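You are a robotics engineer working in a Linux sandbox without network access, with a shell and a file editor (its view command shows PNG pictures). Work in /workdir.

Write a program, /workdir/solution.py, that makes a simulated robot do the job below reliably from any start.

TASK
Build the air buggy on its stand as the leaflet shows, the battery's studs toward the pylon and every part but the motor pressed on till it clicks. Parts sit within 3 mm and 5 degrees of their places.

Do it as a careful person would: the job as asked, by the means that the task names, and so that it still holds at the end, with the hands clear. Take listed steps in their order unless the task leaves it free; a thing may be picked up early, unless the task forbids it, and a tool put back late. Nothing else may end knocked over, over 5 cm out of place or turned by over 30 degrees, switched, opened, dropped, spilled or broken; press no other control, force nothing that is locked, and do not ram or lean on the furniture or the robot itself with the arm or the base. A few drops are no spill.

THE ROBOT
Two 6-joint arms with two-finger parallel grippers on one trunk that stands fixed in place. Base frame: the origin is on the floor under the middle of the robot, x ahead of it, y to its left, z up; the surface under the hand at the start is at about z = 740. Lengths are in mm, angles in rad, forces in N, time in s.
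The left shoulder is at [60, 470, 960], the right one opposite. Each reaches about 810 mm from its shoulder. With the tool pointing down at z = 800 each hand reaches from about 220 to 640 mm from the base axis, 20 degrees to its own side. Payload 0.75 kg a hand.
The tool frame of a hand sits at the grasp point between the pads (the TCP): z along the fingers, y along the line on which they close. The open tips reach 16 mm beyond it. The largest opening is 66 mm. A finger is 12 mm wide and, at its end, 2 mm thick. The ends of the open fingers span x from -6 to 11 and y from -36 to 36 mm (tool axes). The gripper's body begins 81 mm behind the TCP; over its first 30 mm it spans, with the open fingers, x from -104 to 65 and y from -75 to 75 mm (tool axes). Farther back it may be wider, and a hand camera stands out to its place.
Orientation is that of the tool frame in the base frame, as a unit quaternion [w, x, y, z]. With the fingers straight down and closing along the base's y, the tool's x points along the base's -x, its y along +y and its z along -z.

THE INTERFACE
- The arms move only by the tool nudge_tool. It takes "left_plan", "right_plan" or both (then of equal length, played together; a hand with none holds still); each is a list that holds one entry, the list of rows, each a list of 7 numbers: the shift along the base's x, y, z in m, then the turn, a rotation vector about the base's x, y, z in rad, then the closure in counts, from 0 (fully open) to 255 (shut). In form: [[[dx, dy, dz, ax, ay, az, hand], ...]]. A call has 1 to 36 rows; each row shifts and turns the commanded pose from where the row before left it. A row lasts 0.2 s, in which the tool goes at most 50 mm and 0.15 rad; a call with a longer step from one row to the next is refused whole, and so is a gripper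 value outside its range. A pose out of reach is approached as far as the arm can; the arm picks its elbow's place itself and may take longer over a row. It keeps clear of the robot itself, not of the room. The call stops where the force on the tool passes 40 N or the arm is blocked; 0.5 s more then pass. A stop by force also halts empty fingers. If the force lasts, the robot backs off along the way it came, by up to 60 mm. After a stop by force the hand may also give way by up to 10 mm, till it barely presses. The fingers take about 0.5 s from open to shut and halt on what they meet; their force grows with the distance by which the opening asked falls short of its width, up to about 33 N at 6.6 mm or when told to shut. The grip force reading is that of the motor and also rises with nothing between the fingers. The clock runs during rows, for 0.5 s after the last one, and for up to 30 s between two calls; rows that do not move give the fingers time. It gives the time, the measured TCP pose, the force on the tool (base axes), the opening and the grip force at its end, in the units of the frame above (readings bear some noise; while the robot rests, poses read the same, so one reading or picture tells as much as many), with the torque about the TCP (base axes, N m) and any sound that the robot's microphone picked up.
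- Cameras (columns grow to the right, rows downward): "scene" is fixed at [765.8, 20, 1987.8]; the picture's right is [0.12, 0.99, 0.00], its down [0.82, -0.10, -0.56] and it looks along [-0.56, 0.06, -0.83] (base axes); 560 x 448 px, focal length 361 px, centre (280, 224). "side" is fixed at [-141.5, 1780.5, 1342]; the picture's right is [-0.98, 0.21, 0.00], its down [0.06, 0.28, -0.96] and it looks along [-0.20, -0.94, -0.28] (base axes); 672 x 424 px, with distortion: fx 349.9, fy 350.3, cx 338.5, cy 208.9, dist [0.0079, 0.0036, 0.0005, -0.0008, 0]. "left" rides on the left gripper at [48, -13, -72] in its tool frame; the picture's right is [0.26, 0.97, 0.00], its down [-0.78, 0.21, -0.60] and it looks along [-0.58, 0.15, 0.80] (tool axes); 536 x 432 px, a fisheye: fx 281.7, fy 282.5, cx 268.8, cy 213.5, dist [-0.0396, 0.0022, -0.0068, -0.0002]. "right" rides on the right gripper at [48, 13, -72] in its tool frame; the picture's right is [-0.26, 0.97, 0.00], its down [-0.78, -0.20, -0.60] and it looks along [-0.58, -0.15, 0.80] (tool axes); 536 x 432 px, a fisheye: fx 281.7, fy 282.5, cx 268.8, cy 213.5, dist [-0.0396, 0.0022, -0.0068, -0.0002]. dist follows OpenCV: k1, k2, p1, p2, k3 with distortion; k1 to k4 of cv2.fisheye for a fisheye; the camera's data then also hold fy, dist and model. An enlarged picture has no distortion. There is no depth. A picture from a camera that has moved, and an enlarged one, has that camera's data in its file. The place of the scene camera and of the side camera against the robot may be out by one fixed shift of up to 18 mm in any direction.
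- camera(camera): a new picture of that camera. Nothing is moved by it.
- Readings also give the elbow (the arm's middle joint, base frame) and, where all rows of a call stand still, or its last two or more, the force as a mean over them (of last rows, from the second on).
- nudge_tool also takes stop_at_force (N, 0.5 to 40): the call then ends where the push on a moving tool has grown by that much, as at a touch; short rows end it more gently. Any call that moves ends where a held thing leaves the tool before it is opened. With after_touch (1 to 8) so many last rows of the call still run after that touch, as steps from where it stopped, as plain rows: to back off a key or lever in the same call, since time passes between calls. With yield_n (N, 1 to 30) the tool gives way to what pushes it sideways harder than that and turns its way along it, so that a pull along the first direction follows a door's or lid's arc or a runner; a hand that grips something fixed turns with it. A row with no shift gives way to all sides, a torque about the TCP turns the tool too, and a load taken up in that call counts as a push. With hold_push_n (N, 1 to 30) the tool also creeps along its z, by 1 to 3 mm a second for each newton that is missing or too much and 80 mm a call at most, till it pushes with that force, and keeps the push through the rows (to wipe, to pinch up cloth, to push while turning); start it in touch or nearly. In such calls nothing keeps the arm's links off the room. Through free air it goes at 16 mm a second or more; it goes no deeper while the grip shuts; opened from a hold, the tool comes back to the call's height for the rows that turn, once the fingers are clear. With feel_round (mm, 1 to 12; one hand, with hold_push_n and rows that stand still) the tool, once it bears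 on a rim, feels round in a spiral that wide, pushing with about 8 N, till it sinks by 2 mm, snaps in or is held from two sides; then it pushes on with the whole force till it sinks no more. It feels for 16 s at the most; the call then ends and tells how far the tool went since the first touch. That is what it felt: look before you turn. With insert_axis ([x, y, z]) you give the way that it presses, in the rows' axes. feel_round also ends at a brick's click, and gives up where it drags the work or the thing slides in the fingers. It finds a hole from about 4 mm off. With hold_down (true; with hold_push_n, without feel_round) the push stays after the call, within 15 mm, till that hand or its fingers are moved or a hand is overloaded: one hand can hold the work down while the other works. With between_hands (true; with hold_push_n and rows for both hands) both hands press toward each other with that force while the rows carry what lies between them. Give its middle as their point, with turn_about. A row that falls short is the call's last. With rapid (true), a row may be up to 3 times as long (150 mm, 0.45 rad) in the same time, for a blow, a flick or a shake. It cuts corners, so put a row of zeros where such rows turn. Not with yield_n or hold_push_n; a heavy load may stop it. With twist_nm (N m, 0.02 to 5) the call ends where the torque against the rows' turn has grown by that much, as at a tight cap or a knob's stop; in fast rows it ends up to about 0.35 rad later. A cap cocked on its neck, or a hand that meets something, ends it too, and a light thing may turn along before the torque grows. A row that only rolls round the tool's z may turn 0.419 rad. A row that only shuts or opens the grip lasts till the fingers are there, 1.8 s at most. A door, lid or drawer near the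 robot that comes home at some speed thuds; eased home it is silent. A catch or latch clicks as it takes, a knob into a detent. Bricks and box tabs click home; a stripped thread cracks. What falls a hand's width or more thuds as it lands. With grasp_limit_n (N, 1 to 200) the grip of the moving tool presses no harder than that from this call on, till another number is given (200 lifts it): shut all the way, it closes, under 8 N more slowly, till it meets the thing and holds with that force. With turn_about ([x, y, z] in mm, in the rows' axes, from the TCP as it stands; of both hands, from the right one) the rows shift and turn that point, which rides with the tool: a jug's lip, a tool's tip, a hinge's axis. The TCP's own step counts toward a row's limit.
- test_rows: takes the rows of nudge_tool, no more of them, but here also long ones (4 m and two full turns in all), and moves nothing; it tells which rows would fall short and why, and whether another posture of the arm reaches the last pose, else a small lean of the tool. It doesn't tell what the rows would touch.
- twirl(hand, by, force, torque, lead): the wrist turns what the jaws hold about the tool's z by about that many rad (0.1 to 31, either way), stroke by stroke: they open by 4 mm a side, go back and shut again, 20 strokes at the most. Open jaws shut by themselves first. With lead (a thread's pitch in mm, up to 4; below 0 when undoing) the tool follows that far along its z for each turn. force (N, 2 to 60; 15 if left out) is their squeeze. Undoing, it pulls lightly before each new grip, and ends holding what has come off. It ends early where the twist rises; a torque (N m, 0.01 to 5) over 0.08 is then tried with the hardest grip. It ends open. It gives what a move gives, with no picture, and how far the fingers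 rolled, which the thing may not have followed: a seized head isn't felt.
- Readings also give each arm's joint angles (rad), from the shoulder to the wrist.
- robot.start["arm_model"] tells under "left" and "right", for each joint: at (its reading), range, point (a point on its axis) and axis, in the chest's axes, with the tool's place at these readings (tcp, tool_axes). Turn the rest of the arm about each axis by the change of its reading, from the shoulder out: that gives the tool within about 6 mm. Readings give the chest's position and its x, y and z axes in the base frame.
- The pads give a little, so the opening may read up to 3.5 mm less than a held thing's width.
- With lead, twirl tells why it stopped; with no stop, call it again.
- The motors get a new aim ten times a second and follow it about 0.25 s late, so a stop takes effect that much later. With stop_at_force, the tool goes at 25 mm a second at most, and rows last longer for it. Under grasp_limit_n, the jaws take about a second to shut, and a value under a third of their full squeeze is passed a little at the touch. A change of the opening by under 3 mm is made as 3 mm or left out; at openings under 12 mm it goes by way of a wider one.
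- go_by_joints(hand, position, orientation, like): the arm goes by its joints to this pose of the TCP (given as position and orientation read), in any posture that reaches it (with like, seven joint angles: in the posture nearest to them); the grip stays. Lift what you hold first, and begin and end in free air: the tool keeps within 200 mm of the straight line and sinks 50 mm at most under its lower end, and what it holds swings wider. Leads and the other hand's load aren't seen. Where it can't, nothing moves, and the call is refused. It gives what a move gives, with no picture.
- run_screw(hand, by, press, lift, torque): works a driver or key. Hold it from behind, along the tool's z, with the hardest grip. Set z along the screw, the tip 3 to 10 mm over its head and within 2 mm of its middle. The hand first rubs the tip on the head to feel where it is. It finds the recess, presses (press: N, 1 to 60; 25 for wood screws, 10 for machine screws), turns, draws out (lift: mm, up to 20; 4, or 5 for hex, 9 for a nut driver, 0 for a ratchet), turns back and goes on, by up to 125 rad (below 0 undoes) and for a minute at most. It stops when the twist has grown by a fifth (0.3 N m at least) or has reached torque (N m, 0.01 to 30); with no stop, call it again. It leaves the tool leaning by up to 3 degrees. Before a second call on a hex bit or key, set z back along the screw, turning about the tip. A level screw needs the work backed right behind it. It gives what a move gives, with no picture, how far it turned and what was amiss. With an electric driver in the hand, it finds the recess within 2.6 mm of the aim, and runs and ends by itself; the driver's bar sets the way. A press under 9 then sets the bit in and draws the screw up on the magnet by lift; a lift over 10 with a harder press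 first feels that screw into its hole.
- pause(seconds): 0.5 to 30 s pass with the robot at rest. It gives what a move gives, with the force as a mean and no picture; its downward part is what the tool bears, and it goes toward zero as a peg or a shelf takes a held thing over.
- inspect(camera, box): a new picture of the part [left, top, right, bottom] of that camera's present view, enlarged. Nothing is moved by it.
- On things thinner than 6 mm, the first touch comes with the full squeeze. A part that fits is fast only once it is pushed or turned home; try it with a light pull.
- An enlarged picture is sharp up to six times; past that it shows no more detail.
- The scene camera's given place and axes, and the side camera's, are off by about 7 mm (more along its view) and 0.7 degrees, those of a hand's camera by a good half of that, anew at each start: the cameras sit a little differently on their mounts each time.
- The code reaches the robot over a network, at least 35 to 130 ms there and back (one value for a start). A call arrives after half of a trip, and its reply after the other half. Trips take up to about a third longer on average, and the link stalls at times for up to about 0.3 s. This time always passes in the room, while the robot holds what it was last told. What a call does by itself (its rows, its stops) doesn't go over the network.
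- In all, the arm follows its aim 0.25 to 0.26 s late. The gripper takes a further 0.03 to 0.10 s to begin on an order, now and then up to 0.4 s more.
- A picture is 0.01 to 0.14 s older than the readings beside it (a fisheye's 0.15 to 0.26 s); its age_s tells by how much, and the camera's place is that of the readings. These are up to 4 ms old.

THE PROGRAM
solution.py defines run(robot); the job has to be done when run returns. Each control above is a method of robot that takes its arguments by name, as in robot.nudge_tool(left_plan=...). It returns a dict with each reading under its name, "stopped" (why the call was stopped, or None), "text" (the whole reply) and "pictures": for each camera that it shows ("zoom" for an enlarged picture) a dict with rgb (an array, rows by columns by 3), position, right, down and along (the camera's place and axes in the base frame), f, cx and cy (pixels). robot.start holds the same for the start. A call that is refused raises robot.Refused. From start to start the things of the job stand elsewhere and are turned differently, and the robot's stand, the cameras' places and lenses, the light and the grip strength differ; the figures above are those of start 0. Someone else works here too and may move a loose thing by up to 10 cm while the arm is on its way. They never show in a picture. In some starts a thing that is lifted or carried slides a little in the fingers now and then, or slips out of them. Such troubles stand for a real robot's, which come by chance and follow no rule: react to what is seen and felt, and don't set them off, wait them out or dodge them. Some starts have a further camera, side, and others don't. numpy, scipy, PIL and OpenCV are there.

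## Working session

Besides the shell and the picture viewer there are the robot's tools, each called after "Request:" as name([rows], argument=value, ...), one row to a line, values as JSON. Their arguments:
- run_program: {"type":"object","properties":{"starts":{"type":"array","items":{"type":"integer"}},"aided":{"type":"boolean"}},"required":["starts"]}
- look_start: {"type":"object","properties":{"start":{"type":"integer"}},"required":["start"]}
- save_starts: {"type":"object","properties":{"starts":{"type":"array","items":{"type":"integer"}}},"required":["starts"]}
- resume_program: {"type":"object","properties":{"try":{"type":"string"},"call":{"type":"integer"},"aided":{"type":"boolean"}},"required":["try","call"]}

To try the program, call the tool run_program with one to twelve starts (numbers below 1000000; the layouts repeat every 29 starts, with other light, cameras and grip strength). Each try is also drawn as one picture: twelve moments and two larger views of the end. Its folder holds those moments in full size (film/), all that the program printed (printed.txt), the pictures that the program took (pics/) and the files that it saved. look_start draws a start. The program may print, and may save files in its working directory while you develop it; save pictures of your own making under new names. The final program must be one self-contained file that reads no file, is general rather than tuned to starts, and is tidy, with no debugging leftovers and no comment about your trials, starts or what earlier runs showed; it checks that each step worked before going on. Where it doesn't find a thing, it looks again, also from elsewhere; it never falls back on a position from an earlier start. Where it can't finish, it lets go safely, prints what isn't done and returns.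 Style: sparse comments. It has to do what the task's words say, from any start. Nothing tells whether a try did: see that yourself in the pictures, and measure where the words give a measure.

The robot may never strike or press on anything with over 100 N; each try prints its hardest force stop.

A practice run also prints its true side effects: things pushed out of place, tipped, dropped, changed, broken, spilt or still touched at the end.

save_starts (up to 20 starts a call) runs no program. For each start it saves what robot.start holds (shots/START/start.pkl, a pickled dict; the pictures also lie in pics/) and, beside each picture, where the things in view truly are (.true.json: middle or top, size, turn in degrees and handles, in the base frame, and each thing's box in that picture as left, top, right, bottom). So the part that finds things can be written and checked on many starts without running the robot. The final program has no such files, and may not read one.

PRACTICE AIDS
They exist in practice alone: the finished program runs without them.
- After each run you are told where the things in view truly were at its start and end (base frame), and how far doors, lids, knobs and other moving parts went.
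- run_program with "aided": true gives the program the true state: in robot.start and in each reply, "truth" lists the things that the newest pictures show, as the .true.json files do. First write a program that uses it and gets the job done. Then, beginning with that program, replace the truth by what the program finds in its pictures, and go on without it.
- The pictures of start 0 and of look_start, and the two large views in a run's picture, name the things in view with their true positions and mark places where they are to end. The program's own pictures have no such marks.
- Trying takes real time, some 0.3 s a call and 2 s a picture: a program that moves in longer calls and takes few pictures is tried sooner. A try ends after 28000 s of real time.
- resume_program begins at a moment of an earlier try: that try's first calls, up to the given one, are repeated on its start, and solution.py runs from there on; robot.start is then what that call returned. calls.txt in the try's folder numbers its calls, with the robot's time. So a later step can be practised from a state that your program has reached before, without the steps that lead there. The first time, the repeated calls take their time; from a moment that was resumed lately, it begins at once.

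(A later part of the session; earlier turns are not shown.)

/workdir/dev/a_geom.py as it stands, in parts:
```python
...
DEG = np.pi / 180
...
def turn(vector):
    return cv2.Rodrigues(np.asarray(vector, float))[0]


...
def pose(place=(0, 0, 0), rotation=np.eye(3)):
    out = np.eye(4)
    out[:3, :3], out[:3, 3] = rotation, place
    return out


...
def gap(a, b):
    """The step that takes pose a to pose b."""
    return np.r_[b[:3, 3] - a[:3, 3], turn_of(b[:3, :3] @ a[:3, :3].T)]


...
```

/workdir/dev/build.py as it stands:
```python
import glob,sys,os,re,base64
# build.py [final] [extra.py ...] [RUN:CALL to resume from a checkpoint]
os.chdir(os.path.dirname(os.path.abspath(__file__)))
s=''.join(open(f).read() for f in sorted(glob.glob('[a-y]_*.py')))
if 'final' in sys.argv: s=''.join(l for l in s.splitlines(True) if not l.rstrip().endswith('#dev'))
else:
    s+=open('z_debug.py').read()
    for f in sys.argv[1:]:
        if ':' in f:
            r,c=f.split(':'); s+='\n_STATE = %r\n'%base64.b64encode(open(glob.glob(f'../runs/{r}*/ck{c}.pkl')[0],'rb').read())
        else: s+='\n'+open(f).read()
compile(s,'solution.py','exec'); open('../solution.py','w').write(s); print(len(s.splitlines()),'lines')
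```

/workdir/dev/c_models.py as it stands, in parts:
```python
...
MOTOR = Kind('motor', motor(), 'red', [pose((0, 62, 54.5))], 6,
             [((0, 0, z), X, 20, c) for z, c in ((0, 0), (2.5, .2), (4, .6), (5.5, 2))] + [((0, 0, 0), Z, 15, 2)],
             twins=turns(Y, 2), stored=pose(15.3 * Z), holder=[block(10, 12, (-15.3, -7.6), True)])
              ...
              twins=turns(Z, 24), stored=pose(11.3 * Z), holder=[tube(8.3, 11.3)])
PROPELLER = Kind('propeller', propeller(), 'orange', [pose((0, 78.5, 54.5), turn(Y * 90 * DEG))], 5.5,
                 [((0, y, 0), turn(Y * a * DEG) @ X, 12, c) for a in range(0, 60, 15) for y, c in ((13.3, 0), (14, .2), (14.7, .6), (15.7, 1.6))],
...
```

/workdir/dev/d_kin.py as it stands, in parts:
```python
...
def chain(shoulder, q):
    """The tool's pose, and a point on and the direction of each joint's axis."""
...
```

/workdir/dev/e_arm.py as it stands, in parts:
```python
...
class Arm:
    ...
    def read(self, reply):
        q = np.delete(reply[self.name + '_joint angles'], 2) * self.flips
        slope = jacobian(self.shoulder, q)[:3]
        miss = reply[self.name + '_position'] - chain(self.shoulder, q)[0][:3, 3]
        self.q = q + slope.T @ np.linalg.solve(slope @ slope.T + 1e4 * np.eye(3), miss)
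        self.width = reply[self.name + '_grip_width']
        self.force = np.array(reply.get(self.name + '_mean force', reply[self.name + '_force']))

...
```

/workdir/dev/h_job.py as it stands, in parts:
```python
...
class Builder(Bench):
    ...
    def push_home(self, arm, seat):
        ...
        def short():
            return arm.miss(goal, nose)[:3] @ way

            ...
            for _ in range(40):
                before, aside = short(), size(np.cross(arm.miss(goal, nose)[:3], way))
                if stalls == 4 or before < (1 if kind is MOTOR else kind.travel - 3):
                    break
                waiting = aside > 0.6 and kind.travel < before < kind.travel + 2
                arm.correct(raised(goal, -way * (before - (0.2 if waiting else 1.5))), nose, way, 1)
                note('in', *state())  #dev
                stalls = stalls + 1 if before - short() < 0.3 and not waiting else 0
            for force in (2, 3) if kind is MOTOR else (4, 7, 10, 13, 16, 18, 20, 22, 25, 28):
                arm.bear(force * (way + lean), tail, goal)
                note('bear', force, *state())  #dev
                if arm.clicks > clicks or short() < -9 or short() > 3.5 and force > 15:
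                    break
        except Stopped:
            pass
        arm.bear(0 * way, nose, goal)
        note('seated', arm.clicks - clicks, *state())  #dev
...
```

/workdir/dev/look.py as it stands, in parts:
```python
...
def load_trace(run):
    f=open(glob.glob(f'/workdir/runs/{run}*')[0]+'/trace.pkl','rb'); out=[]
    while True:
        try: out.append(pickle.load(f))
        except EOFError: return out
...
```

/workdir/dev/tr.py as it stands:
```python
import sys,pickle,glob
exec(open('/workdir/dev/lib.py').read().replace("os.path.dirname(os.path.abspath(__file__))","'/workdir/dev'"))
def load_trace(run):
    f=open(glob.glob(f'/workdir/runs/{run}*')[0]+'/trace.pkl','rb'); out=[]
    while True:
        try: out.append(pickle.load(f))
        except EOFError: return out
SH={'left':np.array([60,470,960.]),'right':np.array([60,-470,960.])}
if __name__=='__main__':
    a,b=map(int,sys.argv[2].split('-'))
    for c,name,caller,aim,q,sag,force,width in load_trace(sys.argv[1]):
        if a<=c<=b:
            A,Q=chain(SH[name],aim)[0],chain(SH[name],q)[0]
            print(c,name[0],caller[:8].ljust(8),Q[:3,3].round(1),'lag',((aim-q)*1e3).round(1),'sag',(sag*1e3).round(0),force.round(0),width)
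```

Request:
resume_program(try="025_start0", call=834)

```text
start 0: the program ran to its end; ended at 1705 s after 143 calls; force stops 0; side effects: none; picture: runs/029_start0/film.png
truly, at the start (base frame, mm): buggy motor middle [450.0, -130.0, 780.0], turned 0.0 degrees; buggy wheel middle [335.0, 277.0, 786.0], turned -90.0 degrees; buggy wheel middle [335.0, 201.0, 786.0], turned -90.0 degrees; buggy wheel middle [397.0, 277.0, 786.0], turned -90.0 degrees; buggy wheel middle [397.0, 201.0, 786.0], turned -90.0 degrees; motor pylon middle [520.0, -140.0, 791.0], turned -90.0 degrees; motor clamp middle [450.0, -215.0, 773.0], turned -90.0 degrees; buggy propeller middle [520.0, -220.0, 785.0], turned -90.0 degrees; purple block battery middle [375.0, -145.0, 774.0], turned -90.0 degrees; buggy cab middle [500.0, 240.0, 788.0], turned -90.0 degrees; roof beacon middle [385.0, -225.0, 783.0], turned -90.0 degrees; buggy switch middle [315.0, -140.0, 780.0], turned -90.0 degrees; buggy bumper middle [320.0, -215.0, 772.0], turned 0.0 degrees; front right axle middle [398.0, -33.0, 787.0], turned to 0.0 degrees (shut 0.0, open 360.0); buggy chassis middle [430.0, 18.0, 795.0], turned -90.0 degrees; rear right axle middle [398.0, 83.0, 787.0], turned to 0.0 degrees (shut 0.0, open 360.0)
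truly, at the end (base frame, mm): buggy motor middle [429.0, 91.0, 852.0], turned 0.0 degrees; buggy wheel middle [471.0, -33.0, 787.0], turned 84.0 degrees; buggy wheel middle [393.0, -34.0, 787.0], turned 90.0 degrees; buggy wheel middle [393.0, 82.0, 787.0], turned -90.0 degrees; buggy wheel middle [466.0, 83.0, 787.0], turned -90.0 degrees; motor pylon middle [430.0, 86.0, 824.0], turned -90.0 degrees; motor clamp middle [430.0, 86.0, 855.0], turned 90.0 degrees; buggy propeller middle [427.0, 108.0, 848.0], turned -180.0 degrees; buggy cab middle [430.0, 24.0, 821.0], turned -90.0 degrees; roof beacon middle [430.0, 35.0, 851.0], turned 139.0 degrees; buggy switch middle [430.0, -30.0, 812.0], turned 90.0 degrees; buggy bumper middle [430.0, -65.0, 804.0], turned -90.0 degrees
truly, parts that move: front right axle turns from 0 (shut) to 360 (open) degrees: 0 at the start, 0 to 22.1 on the way, 22 at the end; rear right axle turns from 0 (shut) to 360 (open) degrees: 0 at the start, -6.4 to 0 on the way, -6.4 at the end; front left axle turns from 0 (shut) to 360 (open) degrees: -2.5 at the start, -2.6 to -2.5 on the way, -2.5 at the end; rear left axle turns from 0 (shut) to 360 (open) degrees: 7.4 at the start, 7.4 to 7.5 on the way, 7.5 at the end
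```

```bash
cd /workdir; ./lg 029 'chain' 200 | cut -c1-170 | head -120
```

```text
[834 p0 3s] CHECKPOINT 834 propeller
[834 p0 4s] plan propeller 8.48
[838 p1 7s] part propeller 0.89 [-0.92 0.77 2.13 0.12 -1.32 0.08]
[838 p1 7s] height 1.22
[848 p1 11s] shut 10.40 12 [-1.14 -0.53 -0.96 0.34 0.01 0.01]
[852 p2 14s] part propeller 0.71 [0.39 -0.17 0.07 -0.74 -0.34 1.41]
[852 p2 14s] plan propeller 8.48
[855 p3 17s] part propeller 0.82 [0.01 -0.02 0.05 0.05 -0.06 0.03]
[861 p3 20s] down [-0.83 -0.37 0.01 -0.18 0.07 0.01] [3.5 3.8 10.7]
[864 p3 22s] plan propeller 2.48
[871 p4 28s] part propeller 0.83 [-2.43 1.78 0.54 -0.08 -0. 0.23]
[871 p4 28s] height -11.52
[882 p4 31s] shut 10.50 12 [-0.32 0.26 0.18 -0.03 -0.08 0.15]
[886 p5 34s] part propeller 0.72 [0.14 0.14 -0.14 0.04 -0.12 0.06]
[886 p5 34s] plan propeller 1.81
[890 p6 40s] buggy 0.51 [1.15 1.05 0.66 0.14 0.25 -0.49]
[892 p7 41s] part propeller 0.77 [0.07 -0.17 -0.15 -0.05 -0.24 0.39]
[907 p7 51s] steady right 30.00 [-0.66 0.52 1.58 0.21 0.29 -0.56] [-0.2 1. 31.]
[909 p8 53s] buggy 0.49 [1.66 1.51 0.52 0.08 0.38 -0.33]
[911 p9 54s] part propeller 0.73 [0.02 -0.01 -0.02 0.04 -0.1 0.13]
[912 p9 55s] in 8.64 [-0.12 0. -0.04] [-0.17 0.08 -0.03] [-3.1 1.2 1.2]
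[913 p9 56s] in 7.70 [0.21 -0. 0.03] [-0.17 -0.17 -0.04] [-3. 1.5 1.3]
[914 p9 56s] in 6.20 [0.1 -0. -0.21] [0.11 -0.22 -0.11] [-3.8 1. 2.2]
[915 p9 57s] in 4.75 [0.12 -0. -0.88] [0.3 0.02 -0.06] [-3.9 2.2 1.7]
[916 p9 57s] in 4.04 [-0.64 0. -0.23] [-0.04 0.12 -0.11] [-3.6 2.9 2.6]
[917 p9 58s] in 2.44 [-0.07 0. -0.12] [-0.11 0.23 0.04] [-3. 2. 2.8]
[918 p9 59s] bear 4 -1.36 [1.77 -0.01 -0.19] [-0.2 -0.08 0.14] [-1.1 2.4 0.1]
[919 p9 59s] bear 7 -2.43 [1.29 -0.01 0.12] [-0.23 0.16 -0.04] [-0.6 8.6 0.6]
[920 p9 60s] TEXT heard: snap
[920 p9 60s] bear 10 -3.44 [1.42 -0.01 0.01] [-0.23 -0.06 -0.18] [-1.8 12.8 1.4]
[921 p9 61s] seated 1 -3.34 [0.94 -0.01 0.11] [-0.26 0.17 -0.05] [0.2 0.1 -1.]
[923 p10 63s] buggy 0.54 [1.51 1.11 0.32 0.19 0.27 -0.11]
[925 p11 64s] part propeller 0.74 [0. 0.08 -0. 0.16 0.03 0.06]
[925 p11 64s] home [-0.16 -2.55 -0.12 0.4 -0.09 -0.07]
[931 p11 72s] CHECKPOINT 931 beacon
[931 p11 73s] plan beacon 1.42
[936 p12 77s] part beacon 0.49 [0.8 0.64 -0.07 -0.28 0.3 -1.81]
[936 p12 77s] height 0.37
[944 p12 79s] shut 12.30 14 [-0.18 -0.08 -0.35 0.01 -0.09 0.02]
[948 p13 82s] part beacon 0.52 [0.12 0.11 0.23 -0.08 0.04 -0.13]
[948 p13 82s] plan beacon 0.31
[952 p14 88s] buggy 0.59 [1.15 0.75 0.6 -0.12 -0.21 0.06]
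[954 p15 90s] part beacon 0.46 [-0.06 0.02 -0.11 0.08 0.06 -0.08]
[957 p16 92s] buggy 0.59 [0.85 0.67 0.25 -0.14 -0.17 0.02]
[959 p17 93s] part beacon 0.48 [0. 0. 0.02 -0. 0.01 -0.05]
[960 p17 94s] in 15.95 [-0.6 -0.98 0.] [0.22 -0.33 -0.48] [6. 5.2 -1.8]
[961 p17 94s] in 16.80 [-0.47 -1.08 0.] [0.36 0.1 -0.66] [7. 6.8 -1.9]
[962 p17 94s] in 16.93 [-0.74 -0.76 0.] [0.39 -0.06 -0.25] [3.8 3.4 -1.5]
[963 p17 95s] in 19.07 [-1.03 -0.63 -0.] [0.22 0.12 -0.16] [7.2 6.7 -0.7]
[964 p17 95s] bear 4 11.59 [0.31 2.27 -0.01] [1.19 -0.48 -0.11] [-4.4 -4.7 -0.5]
[965 p17 96s] bear 7 9.02 [0.4 1.61 -0.01] [0.91 -0.41 -0.19] [2.6 2.2 5.9]
[966 p17 96s] bear 10 1.43 [1.41 2.17 -0.] [0.92 -0.9 -0.07] [2.3 2.7 7.3]
[967 p17 97s] TEXT heard: snap
[967 p17 97s] bear 13 0.30 [1.1 2.09 -0.] [0.74 -0.74 0.11] [0.5 0.9 14.6]
[968 p17 98s] seated 1 0.40 [1.24 1.82 -0.] [0.72 -0.62 -0.] [1.6 1.3 -1.1]
[970 p18 100s] buggy 0.58 [-0.34 -0.82 0.29 -0.22 -0.21 0.21]
[972 p19 101s] part beacon 0.52 [0.05 0.22 0.27 1.35 -0.06 -0.03]
[972 p19 101s] home [0.12 -0.17 0.64 0.64 0.53 -0.15]
[975 p19 106s] DONE
```

```bash
cd /workdir; python dev/tr.py 029 932-968; python dev/tr.py 029 853-862
```

```text
932 l follow   [ 221.3  402.4 1011.3] lag [ 3.1 -9.6 -3.4  2.8  4.2  6.8] sag [  2. -22.  -2.  -2.   1.  -5.] [ 3. -1.  2.] 17.5
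933 r grip     [423.2  21.2 895. ] lag [ -2.3 -39.9  13.5   2.5  -5.4 -16.5] sag [ -6. -25.   7.   1.  -8. -15.] [2. 3. 1.] 37.9
934 r follow   [ 399.  -213.1  839.5] lag [ -5.9  -0.3   7.6   1.3   2.8 -20.9] sag [ -6. -25.   7.   1.  -8. -15.] [ 0. -0.  1.] 37.9
935 r photogra [ 398.9 -213.2  839.4] lag [ -5.9  -0.4   7.4   1.3   2.7 -20.9] sag [ -5. -20.   5.   0.  -5. -16.] [-0. -0.  1.] 37.9
937 r grip     [ 398.4 -213.6  838.5] lag [ -5.4  -2.7   7.    0.6   1.1 -20.9] sag [ -5. -20.   5.   0.  -5. -16.] [-1. -1.  1.] 22.0
938 r follow   [ 394.4 -217.1  813.4] lag [ -7.6  -0.7   8.4   2.3  -5.8 -12.6] sag [ -5. -20.   5.   0.  -5. -16.] [1. 0. 1.] 22.0
939 r follow   [ 392.2 -220.5  801.6] lag [ -5.    4.8   2.8   1.   -2.2 -12.4] sag [ -5. -18.   4.   0.  -4. -16.] [-0.  0.  2.] 22.0
940 r correct  [ 391.  -220.8  797.1] lag [ -2.2   2.   -2.4   0.1  -2.9 -12. ] sag [ -4. -15.   2.  -0.  -2. -16.] [-3. -1.  2.] 22.0
941 r correct  [ 391.  -220.8  797. ] lag [ -1.1   1.8  -5.4  -2.5   2.5 -11.5] sag [ -4. -15.   2.  -0.  -2. -16.] [-3. -2.  2.] 22.0
942 r correct  [ 390.9 -220.6  797.2] lag [ -0.8   1.7  -7.9  -2.8   4.6 -11.1] sag [ -4. -15.   2.  -0.  -2. -16.] [-4. -4.  1.] 22.0
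943 r correct  [ 391.4 -220.2  798.3] lag [ -0.5   0.8  -5.1  -3.3   1.  -10.6] sag [ -4. -15.   2.  -0.  -2. -16.] [-5. -3.  1.] 22.0
944 r grip     [ 391.5 -220.1  798.3] lag [ -0.5   0.8  -4.8  -3.3   1.3 -10.6] sag [ -4. -15.   2.  -0.  -2. -16.] [-3. -3.  1.] 12.3
945 r follow   [ 391.5 -219.9  810.9] lag [ -3.4 -31.3  -3.2  -1.1   3.5 -19.7] sag [ -4. -15.   2.  -0.  -2. -16.] [ 1.  0. -3.] 12.3
946 r follow   [ 391.7 -219.8  823.8] lag [ -4.8 -34.8   3.1   1.3  -3.9 -22.1] sag [ -5. -16.   2.   0.  -1. -18.] [ 1.  1. -4.] 12.3
947 r photogra [ 391.8 -219.7  824. ] lag [ -4.9 -34.1   2.9   1.3  -3.4 -22.1] sag [ -5. -18.   4.   1.  -3. -18.] [ 2.  1. -3.] 12.3
949 r follow   [434.9 -18.8 893.6] lag [  24.6   46.2  -20.9  118.  -157.9  399.1] sag [ -5. -18.   4.   1.  -3. -18.] [-5. -4.  0.] 12.3
950 r follow   [437.7  23.4 882.7] lag [ -4.3 -25.   35.8  22.3 -35.1 -36.9] sag [ -5. -18.   4.   1.  -3. -18.] [-4. -5.  0.] 12.3
951 r photogra [437.8  23.5 882.7] lag [ -4.3 -25.4  36.6  22.3 -35.1 -36.9] sag [ -6. -26.  12.   9. -11. -26.] [-5. -5. -0.] 12.3
953 r photogra [437.9  23.6 882.7] lag [ -4.3 -25.6  36.9  22.3 -34.8 -36.9] sag [ -6. -26.  12.   9. -11. -26.] [-5. -5. -0.] 12.3
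955 r follow   [437.9  22.3 880. ] lag [ -0.4 -60.3  57.1  25.3 -50.  -44.8] sag [ -6. -26.  12.   9. -11. -26.] [ 7.  6. -1.] 12.3
956 r photogra [437.8  22.3 880.1] lag [ -0.5 -60.1  57.   25.3 -50.2 -44.8] sag [ -4. -34.  20.  14. -19. -32.] [ 7.  7. -1.] 12.3
958 r photogra [437.7  22.5 880.5] lag [ -0.9 -58.9  56.   25.2 -48.9 -44.8] sag [ -4. -34.  20.  14. -19. -32.] [ 7.  6. -1.] 12.3
960 r correct  [435.7  24.  882.5] lag [ -0.3 -56.5  42.7  20.1 -36.8 -38.3] sag [ -4. -34.  20.  14. -19. -32.] [ 6.  5. -2.] 12.3
961 r correct  [435.4  24.2 883.3] lag [ -2.1 -57.   46.9  18.2 -38.9 -35.3] sag [ -4. -34.  20.  14. -19. -32.] [ 7.  7. -2.] 12.3
962 r correct  [435.6  23.8 883.4] lag [ -6.3 -59.1  47.5  22.9 -39.4 -39.1] sag [ -4. -34.  20.  14. -19. -32.] [ 4.  3. -2.] 12.3
963 r correct  [435.8  23.6 885.5] lag [ -6.8 -55.6  42.9  27.1 -35.8 -41.6] sag [ -4. -34.  20.  14. -19. -32.] [ 7.  7. -1.] 12.3
964 r bear     [434.7  21.3 878.2] lag [ -5.  -22.1  33.1  24.7 -31.2 -42.2] sag [ -4. -34.  20.  14. -19. -32.] [-4. -5. -0.] 12.3
965 r bear     [434.7  21.7 875.6] lag [ -5.7 -15.   48.2  16.5 -30.9 -39.1] sag [ -4. -34.  20.  14. -19. -32.] [3. 2. 6.] 12.3
966 r bear     [434.1  21.2 868.1] lag [ -4.6 -14.7  48.1  11.2 -28.5 -39. ] sag [ -4. -34.  20.  14. -19. -32.] [2. 3. 7.] 12.3
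967 r bear     [434.3  21.1 866.9] lag [ -5.1  -0.4  58.5  15.2 -33.8 -46.7] sag [ -4. -34.  20.  14. -19. -32.] [ 0.  1. 15.] 12.3
968 r bear     [434.1  21.4 867. ] lag [ -5.1 -42.6  40.6  21.9 -39.8 -44.3] sag [ -4. -34.  20.  14. -19. -32.] [ 2.  1. -1.] 12.3
853 r follow   [319.4 -25.4 806.4] lag [ -3.2  -2.9   1.2   2.5  -1.5 -17.5] sag [ -7. -14. -10.   3.   3. -20.] [-2. -3.  1.] 10.4
854 r photogra [319.4 -25.4 806.3] lag [ -3.2  -3.1   1.2   2.5  -1.4 -17.5] sag [ -6. -15.  -7.   2.   2. -20.] [-2. -3.  1.] 10.4
856 r follow   [320.  -25.1 797.7] lag [ -2.9  -0.4   7.    0.5  -8.5 -18.6] sag [ -6. -15.  -7.   2.   2. -20.] [-0.  1.  2.] 10.4
857 r correct  [319.7 -26.  792.5] lag [ -1.8   0.9   4.4   0.   -2.6 -19.3] sag [ -6. -15.  -4.   2.  -1. -20.] [1. 1. 8.] 10.4
858 r correct  [319.7 -26.  792.5] lag [ -0.6   1.5   6.2  -0.3   0.6 -18. ] sag [ -6. -15.  -4.   2.  -1. -20.] [-1. -1.  4.] 10.4
859 r correct  [319.7 -26.  792.5] lag [  0.5   2.3   7.6  -0.6   0.7 -16.9] sag [ -6. -15.  -4.   2.  -1. -20.] [2. 4. 8.] 10.4
860 r correct  [319.6 -26.1 792.4] lag [  1.5   3.3   8.2  -1.    1.6 -15.9] sag [ -6. -15.  -4.   2.  -1. -20.] [3. 4. 8.] 10.4
861 r correct  [319.6 -26.1 792.3] lag [  2.5   4.5   8.3  -1.4   3.3 -14.9] sag [ -6. -15.  -4.   2.  -1. -20.] [ 4.  4. 11.] 10.4
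862 r grip     [317.7 -27.2 789.3] lag [  0.3  -1.7   8.8  -0.5  -1.9 -14.9] sag [ -6. -15.  -4.   2.  -1. -20.] [ 0. -0.  5.] 16.4
```

```bash
cd /workdir; cat > /tmp/t7.py <<'E'
exec(open('/workdir/dev/look.py').read())
SH={'left':np.array([60,470,960.]),'right':np.array([60,-470,960.])}
for c,name,caller,aim,q,sag,force,width in load_trace('029'):
    if name=='right' and (c in (934,940,947,949,950,955,968) or c>=972): 
        A,Q=chain(SH[name],aim)[0],chain(SH[name],q)[0]
        print(c,caller,'q',q,'lag',((aim-q)*1e3).round(0),'cart',gap(Q,A)*[1,1,1,1e3,1e3,1e3])
E
python /tmp/t7.py; sed -n 945,955p runs/029*/calls.txt
```

```text
934 follow q [ 0.65  0.76  1.23  0.    1.67 -0.12] lag [ -6.  -0.   8.   1.   3. -21.] cart [-0.83 -3.43 -0.93  3.2  15.11 11.66]
940 correct q [ 0.64  0.82  1.29  0.01  1.57 -0.09] lag [ -2.   2.  -2.   0.  -3. -12.] cart [ 1.32 -0.14 -0.74  7.08  0.87  7.96]
947 photograph q [ 0.64  0.77  1.27  0.01  1.64 -0.09] lag [ -5. -34.   3.   1.  -3. -22.] cart [  4.35   1.02  13.39  30.55 -20.58  13.62]
949 follow q [0.76 0.74 1.05 0.37 1.14 1.76] lag [  25.   46.  -21.  118. -158.  399.] cart [   3.96   41.76   -4.89  132.32  171.1  -419.95]
950 follow q [0.79 0.81 1.   0.47 1.02 2.19] lag [ -4. -25.  36.  22. -35. -37.] cart [  1.1   -0.43   6.    28.11 -20.74   6.2 ]
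955 follow q [0.79 0.81 1.   0.46 1.01 2.18] lag [ -0. -60.  57.  25. -50. -45.] cart [ -0.59   0.79  21.08  48.29 -43.2    9.48]
968 bear q [0.8  0.81 1.05 0.48 0.97 2.16] lag [ -5. -43.  41.  22. -40. -44.] cart [  2.62  -0.47  15.26  38.46 -37.97   8.43]
973 grip q [0.8  0.81 1.06 0.48 0.96 2.16] lag [ -6. -41.  35.  24. -31. -39.] cart [  2.11  -0.46  16.14  37.64 -30.53   7.07]
974 follow q [0.8  0.79 1.03 0.46 1.   2.18] lag [ -8. -57.  37.  25. -35. -44.] cart [  4.1   -0.37  25.36  51.82 -44.24   7.32]
975 follow q [0.79 0.74 1.04 0.46 1.04 2.19] lag [ -7. -58.  45.  27. -36. -41.] cart [  1.2   -1.32  22.91  49.27 -38.02   7.05]
976 follow q [ 0.4  -0.58  2.25  0.09  1.43  0.41] lag [-34. -56.  55. -11.  11. -98.] cart [-12.75 -14.28  -6.72 -14.04  -3.27  65.63]
977 follow q [ 0.38 -0.62  2.29  0.07  1.45  0.35] lag [-17. -13.  16.  -1.  -5. -33.] cart [-1.76 -3.97 -2.54  0.35 -4.88 16.28]
945 1654.4 s nudge_tool
946 1656.0 s nudge_tool
947 1656.8 s nudge_tool
948 1656.9 s inspect
949 1665.3 s nudge_tool
950 1669.0 s nudge_tool
951 1669.8 s nudge_tool
952 1669.8 s inspect
953 1671.4 s nudge_tool
954 1671.5 s inspect
955 1673.2 s nudge_tool
```

```bash
cd /workdir/dev; cat > sub.py <<'E'
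def sub(f,*pairs):
    f='/workdir/dev/'+f; s=open(f).read()
    for a,b in pairs:
        assert s.count(a)==1,(f,s.count(a),a); s=s.replace(a,b)
    open(f,'w').write(s)
def between(f,a,b,new):
    f='/workdir/dev/'+f; s=open(f).read(); i=s.index(a); j=s.index(b,i) if b else len(s)
    open(f,'w').write(s[:i]+new+s[j:])
E
python - <<'E'
from sub import *
sub('c_models.py',("pose((0, 78.5, 54.5), turn(Y * 90 * DEG))], 5.5,","pose((0, 76, 54.5), turn(Y * 90 * DEG))], 8,"))
sub('h_job.py',("""            for force in (2, 3) if kind is MOTOR""","""            if short() > kind.travel + 1.5:
                return False
            for force in (2, 3) if kind is MOTOR"""))
E
python offline.py "[(0,0),(100,-150),(0,50)]" 2>&1 | cut -c1-200; python build.py
```

```text
layout 0 0
  wheel 0.4 [('left', 10, 42.0, [471, 81, 788])] 98 0.5s
  wheel 2.4 [('left', 0, 42.0, [397, 81, 788])] 582 2.4s
  wheel 8.5 [('left', 30, 42.0, [397, -35, 788])] 641 2.2s
  wheel 8.1 [('left', 15, 42.0, [319, -2, 787]), ('right', 15, 42.0, [471, -35, 788])] 499 2.1s
  battery 2.6 [('right', 20, 26.5, [434, 23, 798])] 44 0.3s
  cab 0.4 [('left', 20, 37.3, [434, 23, 798])] 8 0.3s
  switch 0.6 [('right', 10, 26.0, [434, -31, 809])] 64 0.4s
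  bumper 0.7 [('right', 0, 14.0, [434, -66, 798])] 58 0.5s
  pylon 0.9 [('right', 40, 25.8, [434, 85, 798])] 2 0.2s
  motor 5.0 [('right', 40, 20.0, [434, 85, 853])] 44 0.3s
  clamp 1.2 [('right', 40, 31.0, [434, 85, 847])] 8 0.1s
  propeller 8.5 [('right', 1, 12.0, [319, -27, 766]), ('left', 20, 12.0, [434, 99, 853])] 10 0.9s
  beacon 1.4 [('right', 30, 14.0, [434, 34, 845])] 286 0.8s
layout 100 -150
  wheel 4.7 [('right', 30, 42.0, [497, -185, 788])] 997 4.4s
  wheel 7.2 [('right', 35, 42.0, [571, -185, 788])] 744 4.7s
  wheel 9.6 [('right', 46, 42.0, [497, -69, 788])] 281 4.0s
wheel no grip takes the wheel to its place
  wheel None None [] 2.0s
  battery 1.8 [('right', 10, 26.5, [534, -127, 798])] 48 0.2s
  cab 10.1 [('left', 40, 59.0, [419, -27, 766]), ('right', 20, 37.3, [534, -127, 798])] 6 0.1s
  switch 0.5 [('right', 10, 26.0, [534, -181, 809])] 74 0.2s
  bumper 1.8 [('right', 0, 14.0, [534, -216, 798])] 98 0.3s
  pylon 0.8 [('right', 30, 31.0, [534, -65, 798])] 2 0.0s
  motor 4.6 [('right', 30, 20.0, [534, -65, 853])] 66 0.2s
  clamp 0.9 [('right', 40, 31.0, [534, -65, 847])] 12 0.0s
  propeller 9.2 [('right', 9, 12.0, [419, -27, 766]), ('left', 20, 12.0, [534, -51, 853])] 22 0.3s
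  beacon 1.2 [('right', 9, 14.0, [534, -116, 845])] 488 1.2s
layout 0 50
  wheel 0.5 [('left', 10, 42.0, [471, 131, 788])] 178 0.6s
  wheel 2.1 [('left', 0, 42.0, [397, 131, 788])] 735 2.9s
  wheel 2.9 [('left', 41, 42.0, [397, 15, 788])] 533 2.0s
  wheel 7.0 [('left', 25, 42.0, [471, 15, 788])] 366 1.0s
  battery 2.6 [('left', 30, 26.5, [434, 73, 798])] 50 0.1s
  cab 0.2 [('left', 0, 37.3, [434, 73, 798])] 4 0.0s
  switch 1.0 [('right', 30, 16.0, [434, 19, 809])] 88 0.2s
  bumper 1.1 [('right', 20, 14.0, [434, -16, 798])] 52 0.2s
  pylon 2.6 [('right', 50, 25.8, [434, 135, 798])] 4 0.0s
  motor 7.3 [('right', 50, 20.0, [434, 135, 853])] 20 0.1s
  clamp 3.2 [('right', 50, 31.0, [434, 135, 847])] 4 0.0s
  propeller 8.6 [('right', 9, 12.0, [319, -27, 766]), ('left', 20, 12.0, [434, 149, 853])] 9 0.1s
  beacon 1.8 [('right', 39, 14.0, [434, 84, 845])] 182 0.5s
1581 lines
```

Request:
run_program(starts=[0,8,4])

```text
start 0: the program ran to its end; ended at 1152 s after 663 calls; force stops 0; side effects: none; picture: runs/030_start0/film.png
truly, at the start (base frame, mm): buggy motor middle [450.0, -130.0, 780.0], turned 0.0 degrees; buggy wheel middle [335.0, 277.0, 786.0], turned -90.0 degrees; buggy wheel middle [335.0, 201.0, 786.0], turned -90.0 degrees; buggy wheel middle [397.0, 277.0, 786.0], turned -90.0 degrees; buggy wheel middle [397.0, 201.0, 786.0], turned -90.0 degrees; motor pylon middle [520.0, -140.0, 791.0], turned -90.0 degrees; motor clamp middle [450.0, -215.0, 773.0], turned -90.0 degrees; buggy propeller middle [520.0, -220.0, 785.0], turned -90.0 degrees; purple block battery middle [375.0, -145.0, 774.0], turned -90.0 degrees; buggy cab middle [500.0, 240.0, 788.0], turned -90.0 degrees; roof beacon middle [385.0, -225.0, 783.0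], turned -90.0 degrees; buggy switch middle [315.0, -140.0, 780.0], turned -90.0 degrees; buggy bumper middle [320.0, -215.0, 772.0], turned 0.0 degrees; front right axle middle [398.0, -33.0, 787.0], turned to 0.0 degrees (shut 0.0, open 360.0); buggy chassis middle [430.0, 18.0, 795.0], turned -90.0 degrees; rear right axle middle [398.0, 83.0, 787.0], turned to 0.0 degrees (shut 0.0, open 360.0)
truly, at the end (base frame, mm): buggy motor middle [450.0, -130.0, 780.0], turned 0.0 degrees; buggy wheel middle [466.0, -33.0, 787.0], turned 89.0 degrees; buggy wheel middle [393.0, -33.0, 787.0], turned 89.0 degrees; buggy wheel middle [394.0, 83.0, 787.0], turned -91.0 degrees; buggy wheel middle [467.0, 83.0, 787.0], turned -91.0 degrees; motor pylon middle [520.0, -140.0, 791.0], turned -90.0 degrees; motor clamp middle [450.0, -215.0, 773.0], turned -90.0 degrees; buggy propeller middle [520.0, -220.0, 785.0], turned -90.0 degrees; purple block battery middle [430.0, 25.0, 806.0], turned -91.0 degrees; buggy cab middle [430.0, 25.0, 821.0], turned -91.0 degrees; roof beacon middle [385.0, -225.0, 783.0], turned -90.0 degrees; buggy switch middle [429.0, -29.0, 812.0], turned 90.0 degrees; buggy bumper middle [320.0, -215.0, 772.0], turned 0.0 degrees
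truly, parts that move: front right axle turns from 0 (shut) to 360 (open) degrees: 0 at the start, -20.1 to 0 on the way, -0.9 at the end; rear right axle turns from 0 (shut) to 360 (open) degrees: 0 at the start, -9.4 to 8.9 on the way, -9.3 at the end; front left axle turns from 0 (shut) to 360 (open) degrees: -0 at the start, -4.2 to 4.4 on the way, 4.2 at the end; rear left axle turns from 0 (shut) to 360 (open) degrees: -0 at the start, -0 to 7.4 on the way, 6.7 at the end
Not done: the fingers missed the bumper

start 8: the program ran to its end; ended at 724 s after 378 calls; force stops 0; side effects: none; picture: runs/030_start8/film.png
truly, at the start (base frame, mm): buggy motor middle [550.0, -280.0, 780.0], turned 0.0 degrees; buggy wheel middle [435.0, 127.0, 786.0], turned -90.0 degrees; buggy wheel middle [435.0, 51.0, 786.0], turned -90.0 degrees; buggy wheel middle [497.0, 127.0, 786.0], turned -90.0 degrees; buggy wheel middle [497.0, 51.0, 786.0], turned -90.0 degrees; motor pylon middle [620.0, -290.0, 791.0], turned -90.0 degrees; motor clamp middle [550.0, -365.0, 773.0], turned -90.0 degrees; buggy propeller middle [620.0, -370.0, 785.0], turned -90.0 degrees; purple block battery middle [475.0, -295.0, 774.0], turned -90.0 degrees; buggy cab middle [600.0, 90.0, 788.0], turned -90.0 degrees; roof beacon middle [485.0, -375.0, 783.0], turned -90.0 degrees; buggy switch middle [415.0, -290.0, 780.0], turned -90.0 degrees; buggy bumper middle [420.0, -365.0, 772.0], turned 0.0 degrees; rear right axle middle [498.0, -67.0, 787.0], turned to 0.0 degrees (shut 0.0, open 360.0); buggy chassis middle [530.0, -132.0, 795.0], turned -90.0 degrees; air buggy board middle [525.0, -125.0, 768.0], turned -90.0 degrees
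truly, at the end (base frame, mm): buggy motor middle [550.0, -281.0, 780.0], turned 0.0 degrees; buggy wheel middle [435.0, 127.0, 786.0], turned -90.0 degrees; buggy wheel middle [493.0, -184.0, 787.0], turned 90.0 degrees; buggy wheel middle [493.0, -68.0, 787.0], turned -90.0 degrees; buggy wheel middle [567.0, -184.0, 787.0], turned -90.0 degrees; motor pylon middle [620.0, -290.0, 791.0], turned -90.0 degrees; motor clamp middle [550.0, -365.0, 773.0], turned -90.0 degrees; buggy propeller middle [620.0, -370.0, 785.0], turned -90.0 degrees; purple block battery middle [475.0, -295.0, 774.0], turned -90.0 degrees; buggy cab middle [600.0, 90.0, 788.0], turned -90.0 degrees; roof beacon middle [485.0, -375.0, 783.0], turned -90.0 degrees; buggy switch middle [415.0, -290.0, 780.0], turned -90.0 degrees; buggy bumper middle [420.0, -365.0, 772.0], turned 0.0 degrees
truly, parts that move: rear right axle turns from 0 (shut) to 360 (open) degrees: 0 at the start, -43.1 to 11.3 on the way, -43.1 at the end; front right axle turns from 0 (shut) to 360 (open) degrees: 0 at the start, -10 to 0 on the way, -10 at the end; rear left axle turns from 0 (shut) to 360 (open) degrees: -0 at the start, -0 to -0 on the way, -0 at the end; front left axle turns from 0 (shut) to 360 (open) degrees: -0 at the start, -0 to 8.9 on the way, 8.9 at the end
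Not done: no grip takes the wheel to its place

start 4: the program ran to its end; ended at 1614 s after 944 calls; force stops 0; side effects: none; picture: runs/030_start4/film.png
truly, at the start (base frame, mm): buggy motor middle [450.0, -80.0, 780.0], turned 0.0 degrees; buggy wheel middle [335.0, 327.0, 786.0], turned -90.0 degrees; buggy wheel middle [335.0, 251.0, 786.0], turned -90.0 degrees; buggy wheel middle [397.0, 327.0, 786.0], turned -90.0 degrees; buggy wheel middle [397.0, 251.0, 786.0], turned -90.0 degrees; motor pylon middle [520.0, -90.0, 791.0], turned -90.0 degrees; motor clamp middle [450.0, -165.0, 773.0], turned -90.0 degrees; buggy propeller middle [520.0, -170.0, 785.0], turned -90.0 degrees; purple block battery middle [375.0, -95.0, 774.0], turned -90.0 degrees; buggy cab middle [500.0, 290.0, 788.0], turned -90.0 degrees; roof beacon middle [385.0, -175.0, 783.0], turned -90.0 degrees; buggy switch middle [315.0, -90.0, 780.0], turned -90.0 degrees; buggy bumper middle [320.0, -165.0, 772.0], turned 0.0 degrees; front right axle middle [398.0, 17.0, 787.0], turned to 0.0 degrees (shut 0.0, open 360.0); rear right axle middle [398.0, 133.0, 787.0], turned to 0.0 degrees (shut 0.0, open 360.0); buggy chassis middle [430.0, 69.0, 795.0], turned -90.0 degrees
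truly, at the end (base frame, mm): buggy motor middle [430.0, 141.0, 852.0], turned -1.0 degrees; buggy wheel middle [466.0, 17.0, 787.0], turned 90.0 degrees; buggy wheel middle [393.0, 17.0, 787.0], turned 90.0 degrees; buggy wheel middle [393.0, 133.0, 787.0], turned -90.0 degrees; buggy wheel middle [466.0, 133.0, 787.0], turned -90.0 degrees; motor pylon middle [430.0, 137.0, 824.0], turned -91.0 degrees; motor clamp middle [430.0, 137.0, 855.0], turned -90.0 degrees; buggy propeller middle [428.0, 159.0, 847.0], turned 179.0 degrees; purple block battery middle [430.0, 75.0, 806.0], turned -90.0 degrees; buggy cab middle [430.0, 75.0, 821.0], turned -90.0 degrees; roof beacon middle [430.0, 86.0, 851.0], turned 93.0 degrees; buggy switch middle [430.0, 21.0, 812.0], turned 90.0 degrees; buggy bumper middle [430.0, -14.0, 804.0], turned 90.0 degrees; rear right axle middle [397.0, 133.0, 787.0], turned to -5.5 degrees (shut 0.0, open 360.0); buggy chassis middle [430.0, 68.0, 795.0], turned -90.0 degrees
truly, parts that move: front right axle turns from 0 (shut) to 360 (open) degrees: 0 at the start, 0 to 4.2 on the way, 3.9 at the end; rear right axle turns from 0 (shut) to 360 (open) degrees: 0 at the start, -5.6 to 1.1 on the way, -5.5 at the end; front left axle turns from 0 (shut) to 360 (open) degrees: -0 at the start, -0 to 7.5 on the way, 1.3 at the end; rear left axle turns from 0 (shut) to 360 (open) degrees: -0 at the start, -0 to 6.5 on the way, 4.3 at the end
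```

```bash
cd /workdir; cat lg; cat > lg <<'E'
#!/bin/bash
# lg RUN[_startN] hide-regex [width]
cat /workdir/runs/$1*/log.txt | sed 's/np.float64//g; s/array//g; s/  */ /g; s/\[ /[/g; s/ \]/]/g' | grep -Ev "${2:-xxxx}" | cut -c1-${3:-160}
E
./lg 030_start4 ' in |chain|bear|hub|buggy|part|found|CHECK|plan' | cut -c1-130
```

```text
#!/bin/bash
# lg RUN [grep -v pattern]
sed 's/np.float64//g; s/np.int64//g; s/array//g; s/  */ /g; s/\[ /[/g; s/ \]/]/g' /workdir/runs/$1*/log.txt | grep -v -E "${2:-XXXX}" | cut -c1-${3:-210}
[126 p24 97s] left [-3.56 -1.35 -6.08 11.03 27.89 -44.21] [60.02 469.59 959.89] [47.6 -14.59 -71.47] [-2.63 -18.32 3.93 1.34 -3.76
[126 p24 97s] right [24.45 3.32 -12. -59.8 24.68 -70.22] [59.98 -469.59 960.11] [46.16 10.82 -71.19] [0.13 -23.65 -7.35 -0.09 1.35
[126 p24 97s] [426.64 75.2 799.32] [-0.03 -0.15 0.1]
[169 p41 122s] missing []
[173 p42 127s] height 0.06
[178 p42 129s] shut 40.60 42 [-0.28 0.03 0.82 -0.07 -0.08 -0.06]
[199 p45 148s] steady right 30.00 [-1.37 -0.24 1.16 -0.44 -0.78 0.31] [1.3 1.4 25.5]
[220 p47 168s] TEXT heard: snap
[221 p47 169s] seated 1 -1.65 [0. -0.15 -1.16] [-0.53 0.09 -0.29] [0.6 0.3 -0.1]
[225 p49 173s] home [-0.23 0.07 0.44 0.47 0.47 -0.2]
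[237 p50 190s] height -0.04
[247 p50 194s] shut 40.90 42 [0.22 1.04 0.27 -0.15 -0.21 -0.53]
[268 p53 218s] steady right 30.00 [-0.72 -0.78 0.32 -0.58 -0.39 0.11] [-2.8 -6.9 24.5]
[286 p55 234s] TEXT heard: snap
[287 p55 236s] seated 1 -2.52 [0.03 -2.03 -2.79] [0.04 -0.04 0.59] [0.3 -0.4 -1.4]
[291 p57 239s] home [-0.09 0.06 0.38 -0.92 0.24 -0.08]
[304 p58 256s] height -0.54
[309 p59 263s] height -0.32
[315 p59 265s] shut 40.90 42 [-0.23 -0.12 0.19 -0. -0.07 -0.2]
[337 p62 295s] steady right 30.00 [-0.77 3.57 0.34 0.26 -0.41 0.02] [-6.9 -7.3 26.3]
[355 p64 311s] TEXT heard: snap
[356 p64 314s] seated 1 -2.68 [0.02 0.9 -0.31] [0.87 -0.16 -0.76] [-0.6 -0.7 0.1]
[360 p66 318s] home [0.24 0.01 0.24 -0.46 0.48 -1.19]
[373 p67 336s] height -0.53
[379 p67 338s] shut 40.20 42 [0.34 -0.01 0.86 0.05 0.01 0.11]
[399 p70 358s] steady right 40.00 [-0.61 -0.96 0.92 -0.3 -0.37 0.21] [-4.2 -8.3 27.6]
[415 p72 374s] TEXT heard: snap
[416 p72 376s] seated 1 -2.47 [-0.01 0.57 -0.1] [-0.9 0.37 1.52] [3.5 -4.8 2.9]
[420 p74 379s] home [-0.27 0.05 0.53 0.57 -0.27 0.06]
[432 p75 392s] height -0.13
[444 p75 396s] shut 25.20 26.50 [0.13 -0.53 0.19 -0.08 -0.11 0.14]
[477 p80 421s] TEXT heard: snap
[478 p80 422s] seated 1 0.14 [-0.38 0.39 -0.] [0.17 0.01 -0.45] [-1.7 0.9 0.1]
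[482 p82 426s] home [-0.03 -0.33 0.11 0.12 -0.05 0.22]
[489 p83 431s] height 0.49
[498 p83 434s] shut 36.00 37.30 [0.28 -0.16 -0.21 0.06 -0.39 -0.16]
[523 p88 452s] TEXT heard: snap
[524 p88 453s] seated 1 0.00 [0. 0.05 0.] [0.3 -0.11 -0.] [-3.7 2.3 -0.8]
[528 p90 456s] home [-0. -0.07 0.12 -0.14 -0.06 -0.02]
[538 p91 465s] height -0.21
[547 p91 468s] shut 14.70 16 [-0.1 0.05 -0.26 0.09 -0.3 -0.2]
[579 p98 491s] TEXT heard: snap
[580 p98 492s] seated 1 0.52 [0.51 0.13 0.] [0.28 0.27 0.17] [2.7 3.6 2.6]
[584 p100 495s] home [0.03 -0.01 0.96 -0.19 -0.22 0.17]
[592 p101 503s] height -0.75
[599 p101 506s] shut 12.90 14.00 [-0.48 -0.15 0.65 0.03 0.1 0.16]
[619 p104 524s] steady left 40.00 [-0.76 0.27 0.69 0.58 -0.62 -0.46] [1.1 -0.5 24.]
[639 p106 539s] TEXT heard: snap
[640 p106 541s] seated 1 -0.32 [0.01 0.39 0.] [-0.13 0.03 -0.31] [-1.8 -2.5 -0.5]
[644 p108 544s] home [0.77 -0.15 -0.65 0.45 -0.85 0.38]
[657 p109 558s] height 0.44
[667 p109 561s] shut 24.80 25.80 [0.95 -0.06 -0.09 -0.13 -0.03 -0.56]
[695 p114 581s] TEXT heard: snap
[696 p114 582s] seated 1 0.13 [1.23 0.77 0.] [-0.48 -0.33 -0.02] [4.1 5.1 -1.3]
[700 p116 585s] home [-0. 0.68 -0.01 1.24 0.18 -0.81]
[707 p117 591s] height 0.46
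[715 p117 593s] shut 18.20 20 [-0.42 -0.48 0.01 -0.24 0.27 0.16]
[740 p122 610s] seated 0 -0.24 [0.45 -0.55 0.] [-0.31 -0.33 0.08] [1.7 1.4 0.8]
[744 p124 613s] home [-0.72 -0.61 0.58 0.25 -3.93 -0.09]
[751 p125 621s] height 0.50
[767 p125 626s] shut 30.40 31 [0.16 -0.27 -0.37 -0.35 -0.12 -0.23]
[797 p130 647s] TEXT heard: snap
[798 p130 648s] seated 1 0.46 [0.19 1.03 0.] [-0.27 -0.53 -0.15] [-0.5 0.3 0.7]
[802 p132 651s] home [0.01 -0.75 0.48 0.24 0.31 -0.23]
[809 p133 658s] height 1.18
[814 p133 660s] shut 10.50 12 [-0.26 -0.5 -0.44 -0.18 0.37 -0.09]
[824 p135 668s] down [-0.53 -0.63 0.32 -0.22 0.1 -0.31] [-0.8 0.1 4.7]
[834 p136 676s] height -12.17
[846 p136 679s] shut 10.50 12 [0.76 -0.7 0.62 -0.32 -0.39 0.3]
[866 p139 700s] steady right 40.00 [-2.82 -1.37 3.61 0.02 0.72 -0.49] [1.1 4. 23.7]
[883 p141 712s] TEXT heard: snap
[884 p141 713s] seated 1 -0.46 [0.11 -0. 0.11] [-0.1 0.61 0.11] [-2.3 1.3 0.5]
[888 p143 716s] home [0.62 -0.17 -0.13 -0.05 -0.4 -0.39]
[899 p144 732s] height -0.00
[906 p144 734s] shut 12.20 14 [-0.15 0.33 0.49 0.22 -0.05 -0.]
[934 p149 756s] TEXT heard: snap
[935 p149 757s] seated 1 -0.03 [0.29 -0.1 0.] [-0.01 0.18 0.44] [1.4 2.4 4.1]
[939 p151 761s] home [-0.02 0.11 0.17 0.12 -0.24 -0.33]
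[942 p151 765s] DONE
```

```bash
cd /workdir; ./lg 030_start0 ' in |bear|hub|found' 200 | tail -32; ./lg 030_start0 'xxx' | grep -E "height|home|hub"|cut -c1-80 | awk '{printf "%s | ", substr($0,index($0,"]")+2)}'
```

```text
[584 p95 490s] part switch 0.87 [0.35 0.21 0.27 0.19 1.72 0.97]
[584 p95 490s] chain [('right', (11.0), (25.9), ([434., -30., 811.]))] 2
[584 p95 490s] plan switch 0.51
[588 p96 496s] buggy 0.78 [0.59 -0.12 -0.06 -0.14 -0.28 -0.43]
[590 p97 497s] part switch 0.89 [0.03 0. 0.06 0.1 -0.05 0.01]
[593 p98 499s] buggy 0.78 [0.63 0.1 -0. -0.07 -0.26 -0.51]
[595 p99 500s] part switch 0.88 [-0.01 -0.01 -0.03 -0.01 0.03 -0.02]
[606 p99 506s] TEXT heard: snap
[607 p99 507s] seated 1 0.76 [0.51 -0.12 0.] [0.36 0.01 -0.21] [0.3 0.9 0.3]
[609 p100 508s] buggy 0.79 [0.06 0.23 0.08 -0.07 -0.26 -0.54]
[611 p101 510s] part switch 0.85 [-0.01 -0.01 0.13 -0.1 0.19 -0.03]
[611 p101 510s] home [0.01 0.01 0.82 -0.52 0.09 0.27]
[614 p101 513s] CHECKPOINT 614 bumper
[614 p101 514s] chain [('left', (6.0), (60.0), ([319., 24., 767.])), ('right', (10.0), (14.0), ([433., -65., 800.]))] 121
[614 p101 514s] plan bumper 10.71
[620 p102 521s] part bumper 0.48 [-5.31 -2.57 -0.02 0.05 -1.72 0.1]
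[620 p102 521s] height -0.05
[625 p102 523s] shut 0.00 60.00 [0.13 -0.27 0.72 0.04 -0.07 -0.07]
[626 p102 523s] TROUBLE the fingers missed the bumper
[630 p102 525s] chain [('left', (4.0), (60.0), ([319., 24., 767.])), ('right', (10.0), (14.0), ([433., -65., 800.]))] 119
[630 p102 525s] plan bumper 10.76
[633 p103 527s] part bumper 0.44 [-0.12 -0.22 0.42 0.08 -2.65 -0.11]
[633 p103 527s] height 0.36
[641 p103 529s] shut 0.00 60.00 [-0.02 -0.47 -0.11 -0.36 -0.28 -0.47]
[642 p103 530s] TROUBLE the fingers missed the bumper
[646 p103 532s] chain [('left', (1.0), (60.0), ([319., 24., 767.])), ('right', (10.0), (14.0), ([433., -65., 800.]))] 135
[646 p103 532s] plan bumper 10.86
[649 p104 534s] part bumper 0.47 [-0.17 -0.28 0.36 -0. -1.83 -0.06]
[649 p104 534s] height 0.73
[657 p104 536s] shut 0.00 60.00 [-0.18 -0.84 0.83 0. -0.33 0.22]
[658 p104 537s] TROUBLE the fingers missed the bumper
[662 p104 538s] GAVE UP the fingers missed the bumper
hub -1.00 93.62 121.57 0.77 -0.25 False | hub 1.00 140.24 144.03 0.97 0.26 False | hub -1.00 37.11 161.26 0.23 -0.47 False | hub -1.00 128.16 134.12 0.96 -0.48 False | hub -1.00 131.02 187.93 0.70 -0.12 False | height -0.23 | hub -1.00 110.24 180.38 0.61 -0.18 False | hub -1.00 85.12 110.54 0.77 -0.18 False | hub -1.00 66.68 91.71 0.73 -0.18 False | hub -1.00 75.84 166.78 0.45 -0.18 True | home [-0.38 0.3 0.48 0.27 0.45 -0.15] | hub 1.00 141.32 146.86 0.96 0.27 False | height -0.27 | hub 1.00 152.41 155.40 0.98 0.38 False | hub 1.00 93.97 99.05 0.95 0.39 False | hub 1.00 81.51 93.23 0.87 0.39 False | hub 1.00 117.20 128.49 0.91 0.40 False | home [0.07 -0.08 0.22 0.42 0.36 0.2] | hub 1.00 120.40 123.30 0.98 0.87 False | height -0.13 | hub 1.00 121.39 124.06 0.98 0.95 False | hub 1.00 60.64 64.24 0.94 0.95 False | hub 1.00 85.76 90.62 0.95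 0.95 False | hub 1.00 110.84 124.65 0.89 0.95 False | home [-0.19 -0.22 0.33 -1.34 0.42 -0.12] | hub 1.00 155.89 160.85 0.97 0.28 False | height -0.51 | hub 1.00 155.10 156.79 0.99 0.38 False | hub 1.00 176.30 180.67 0.98 0.38 False | hub -1.00 95.28 147.63 0.65 -0.13 False | height -0.54 | hub -1.00 95.91 153.78 0.62 -0.22 False | hub -1.00 55.03 115.77 0.48 -0.23 False | hub -1.00 32.00 88.57 0.36 -0.23 False | hub -1.00 74.72 137.96 0.54 -0.23 True | home [-0.36 -0.21 0.36 -0.27 0.52 1.1] | height 0.02 | home [-0.1 -0.03 0.14 0.16 0.29 -0.62] | height -0.06 | home [-0.02 -0.13 0.23 -0.02 0.02 -0.01] | height 0.03 | home [0.01 0.01 0.82 -0.52 0.09 0.27] | height -0.05 | height 0.36 | height 0.73 | 
```

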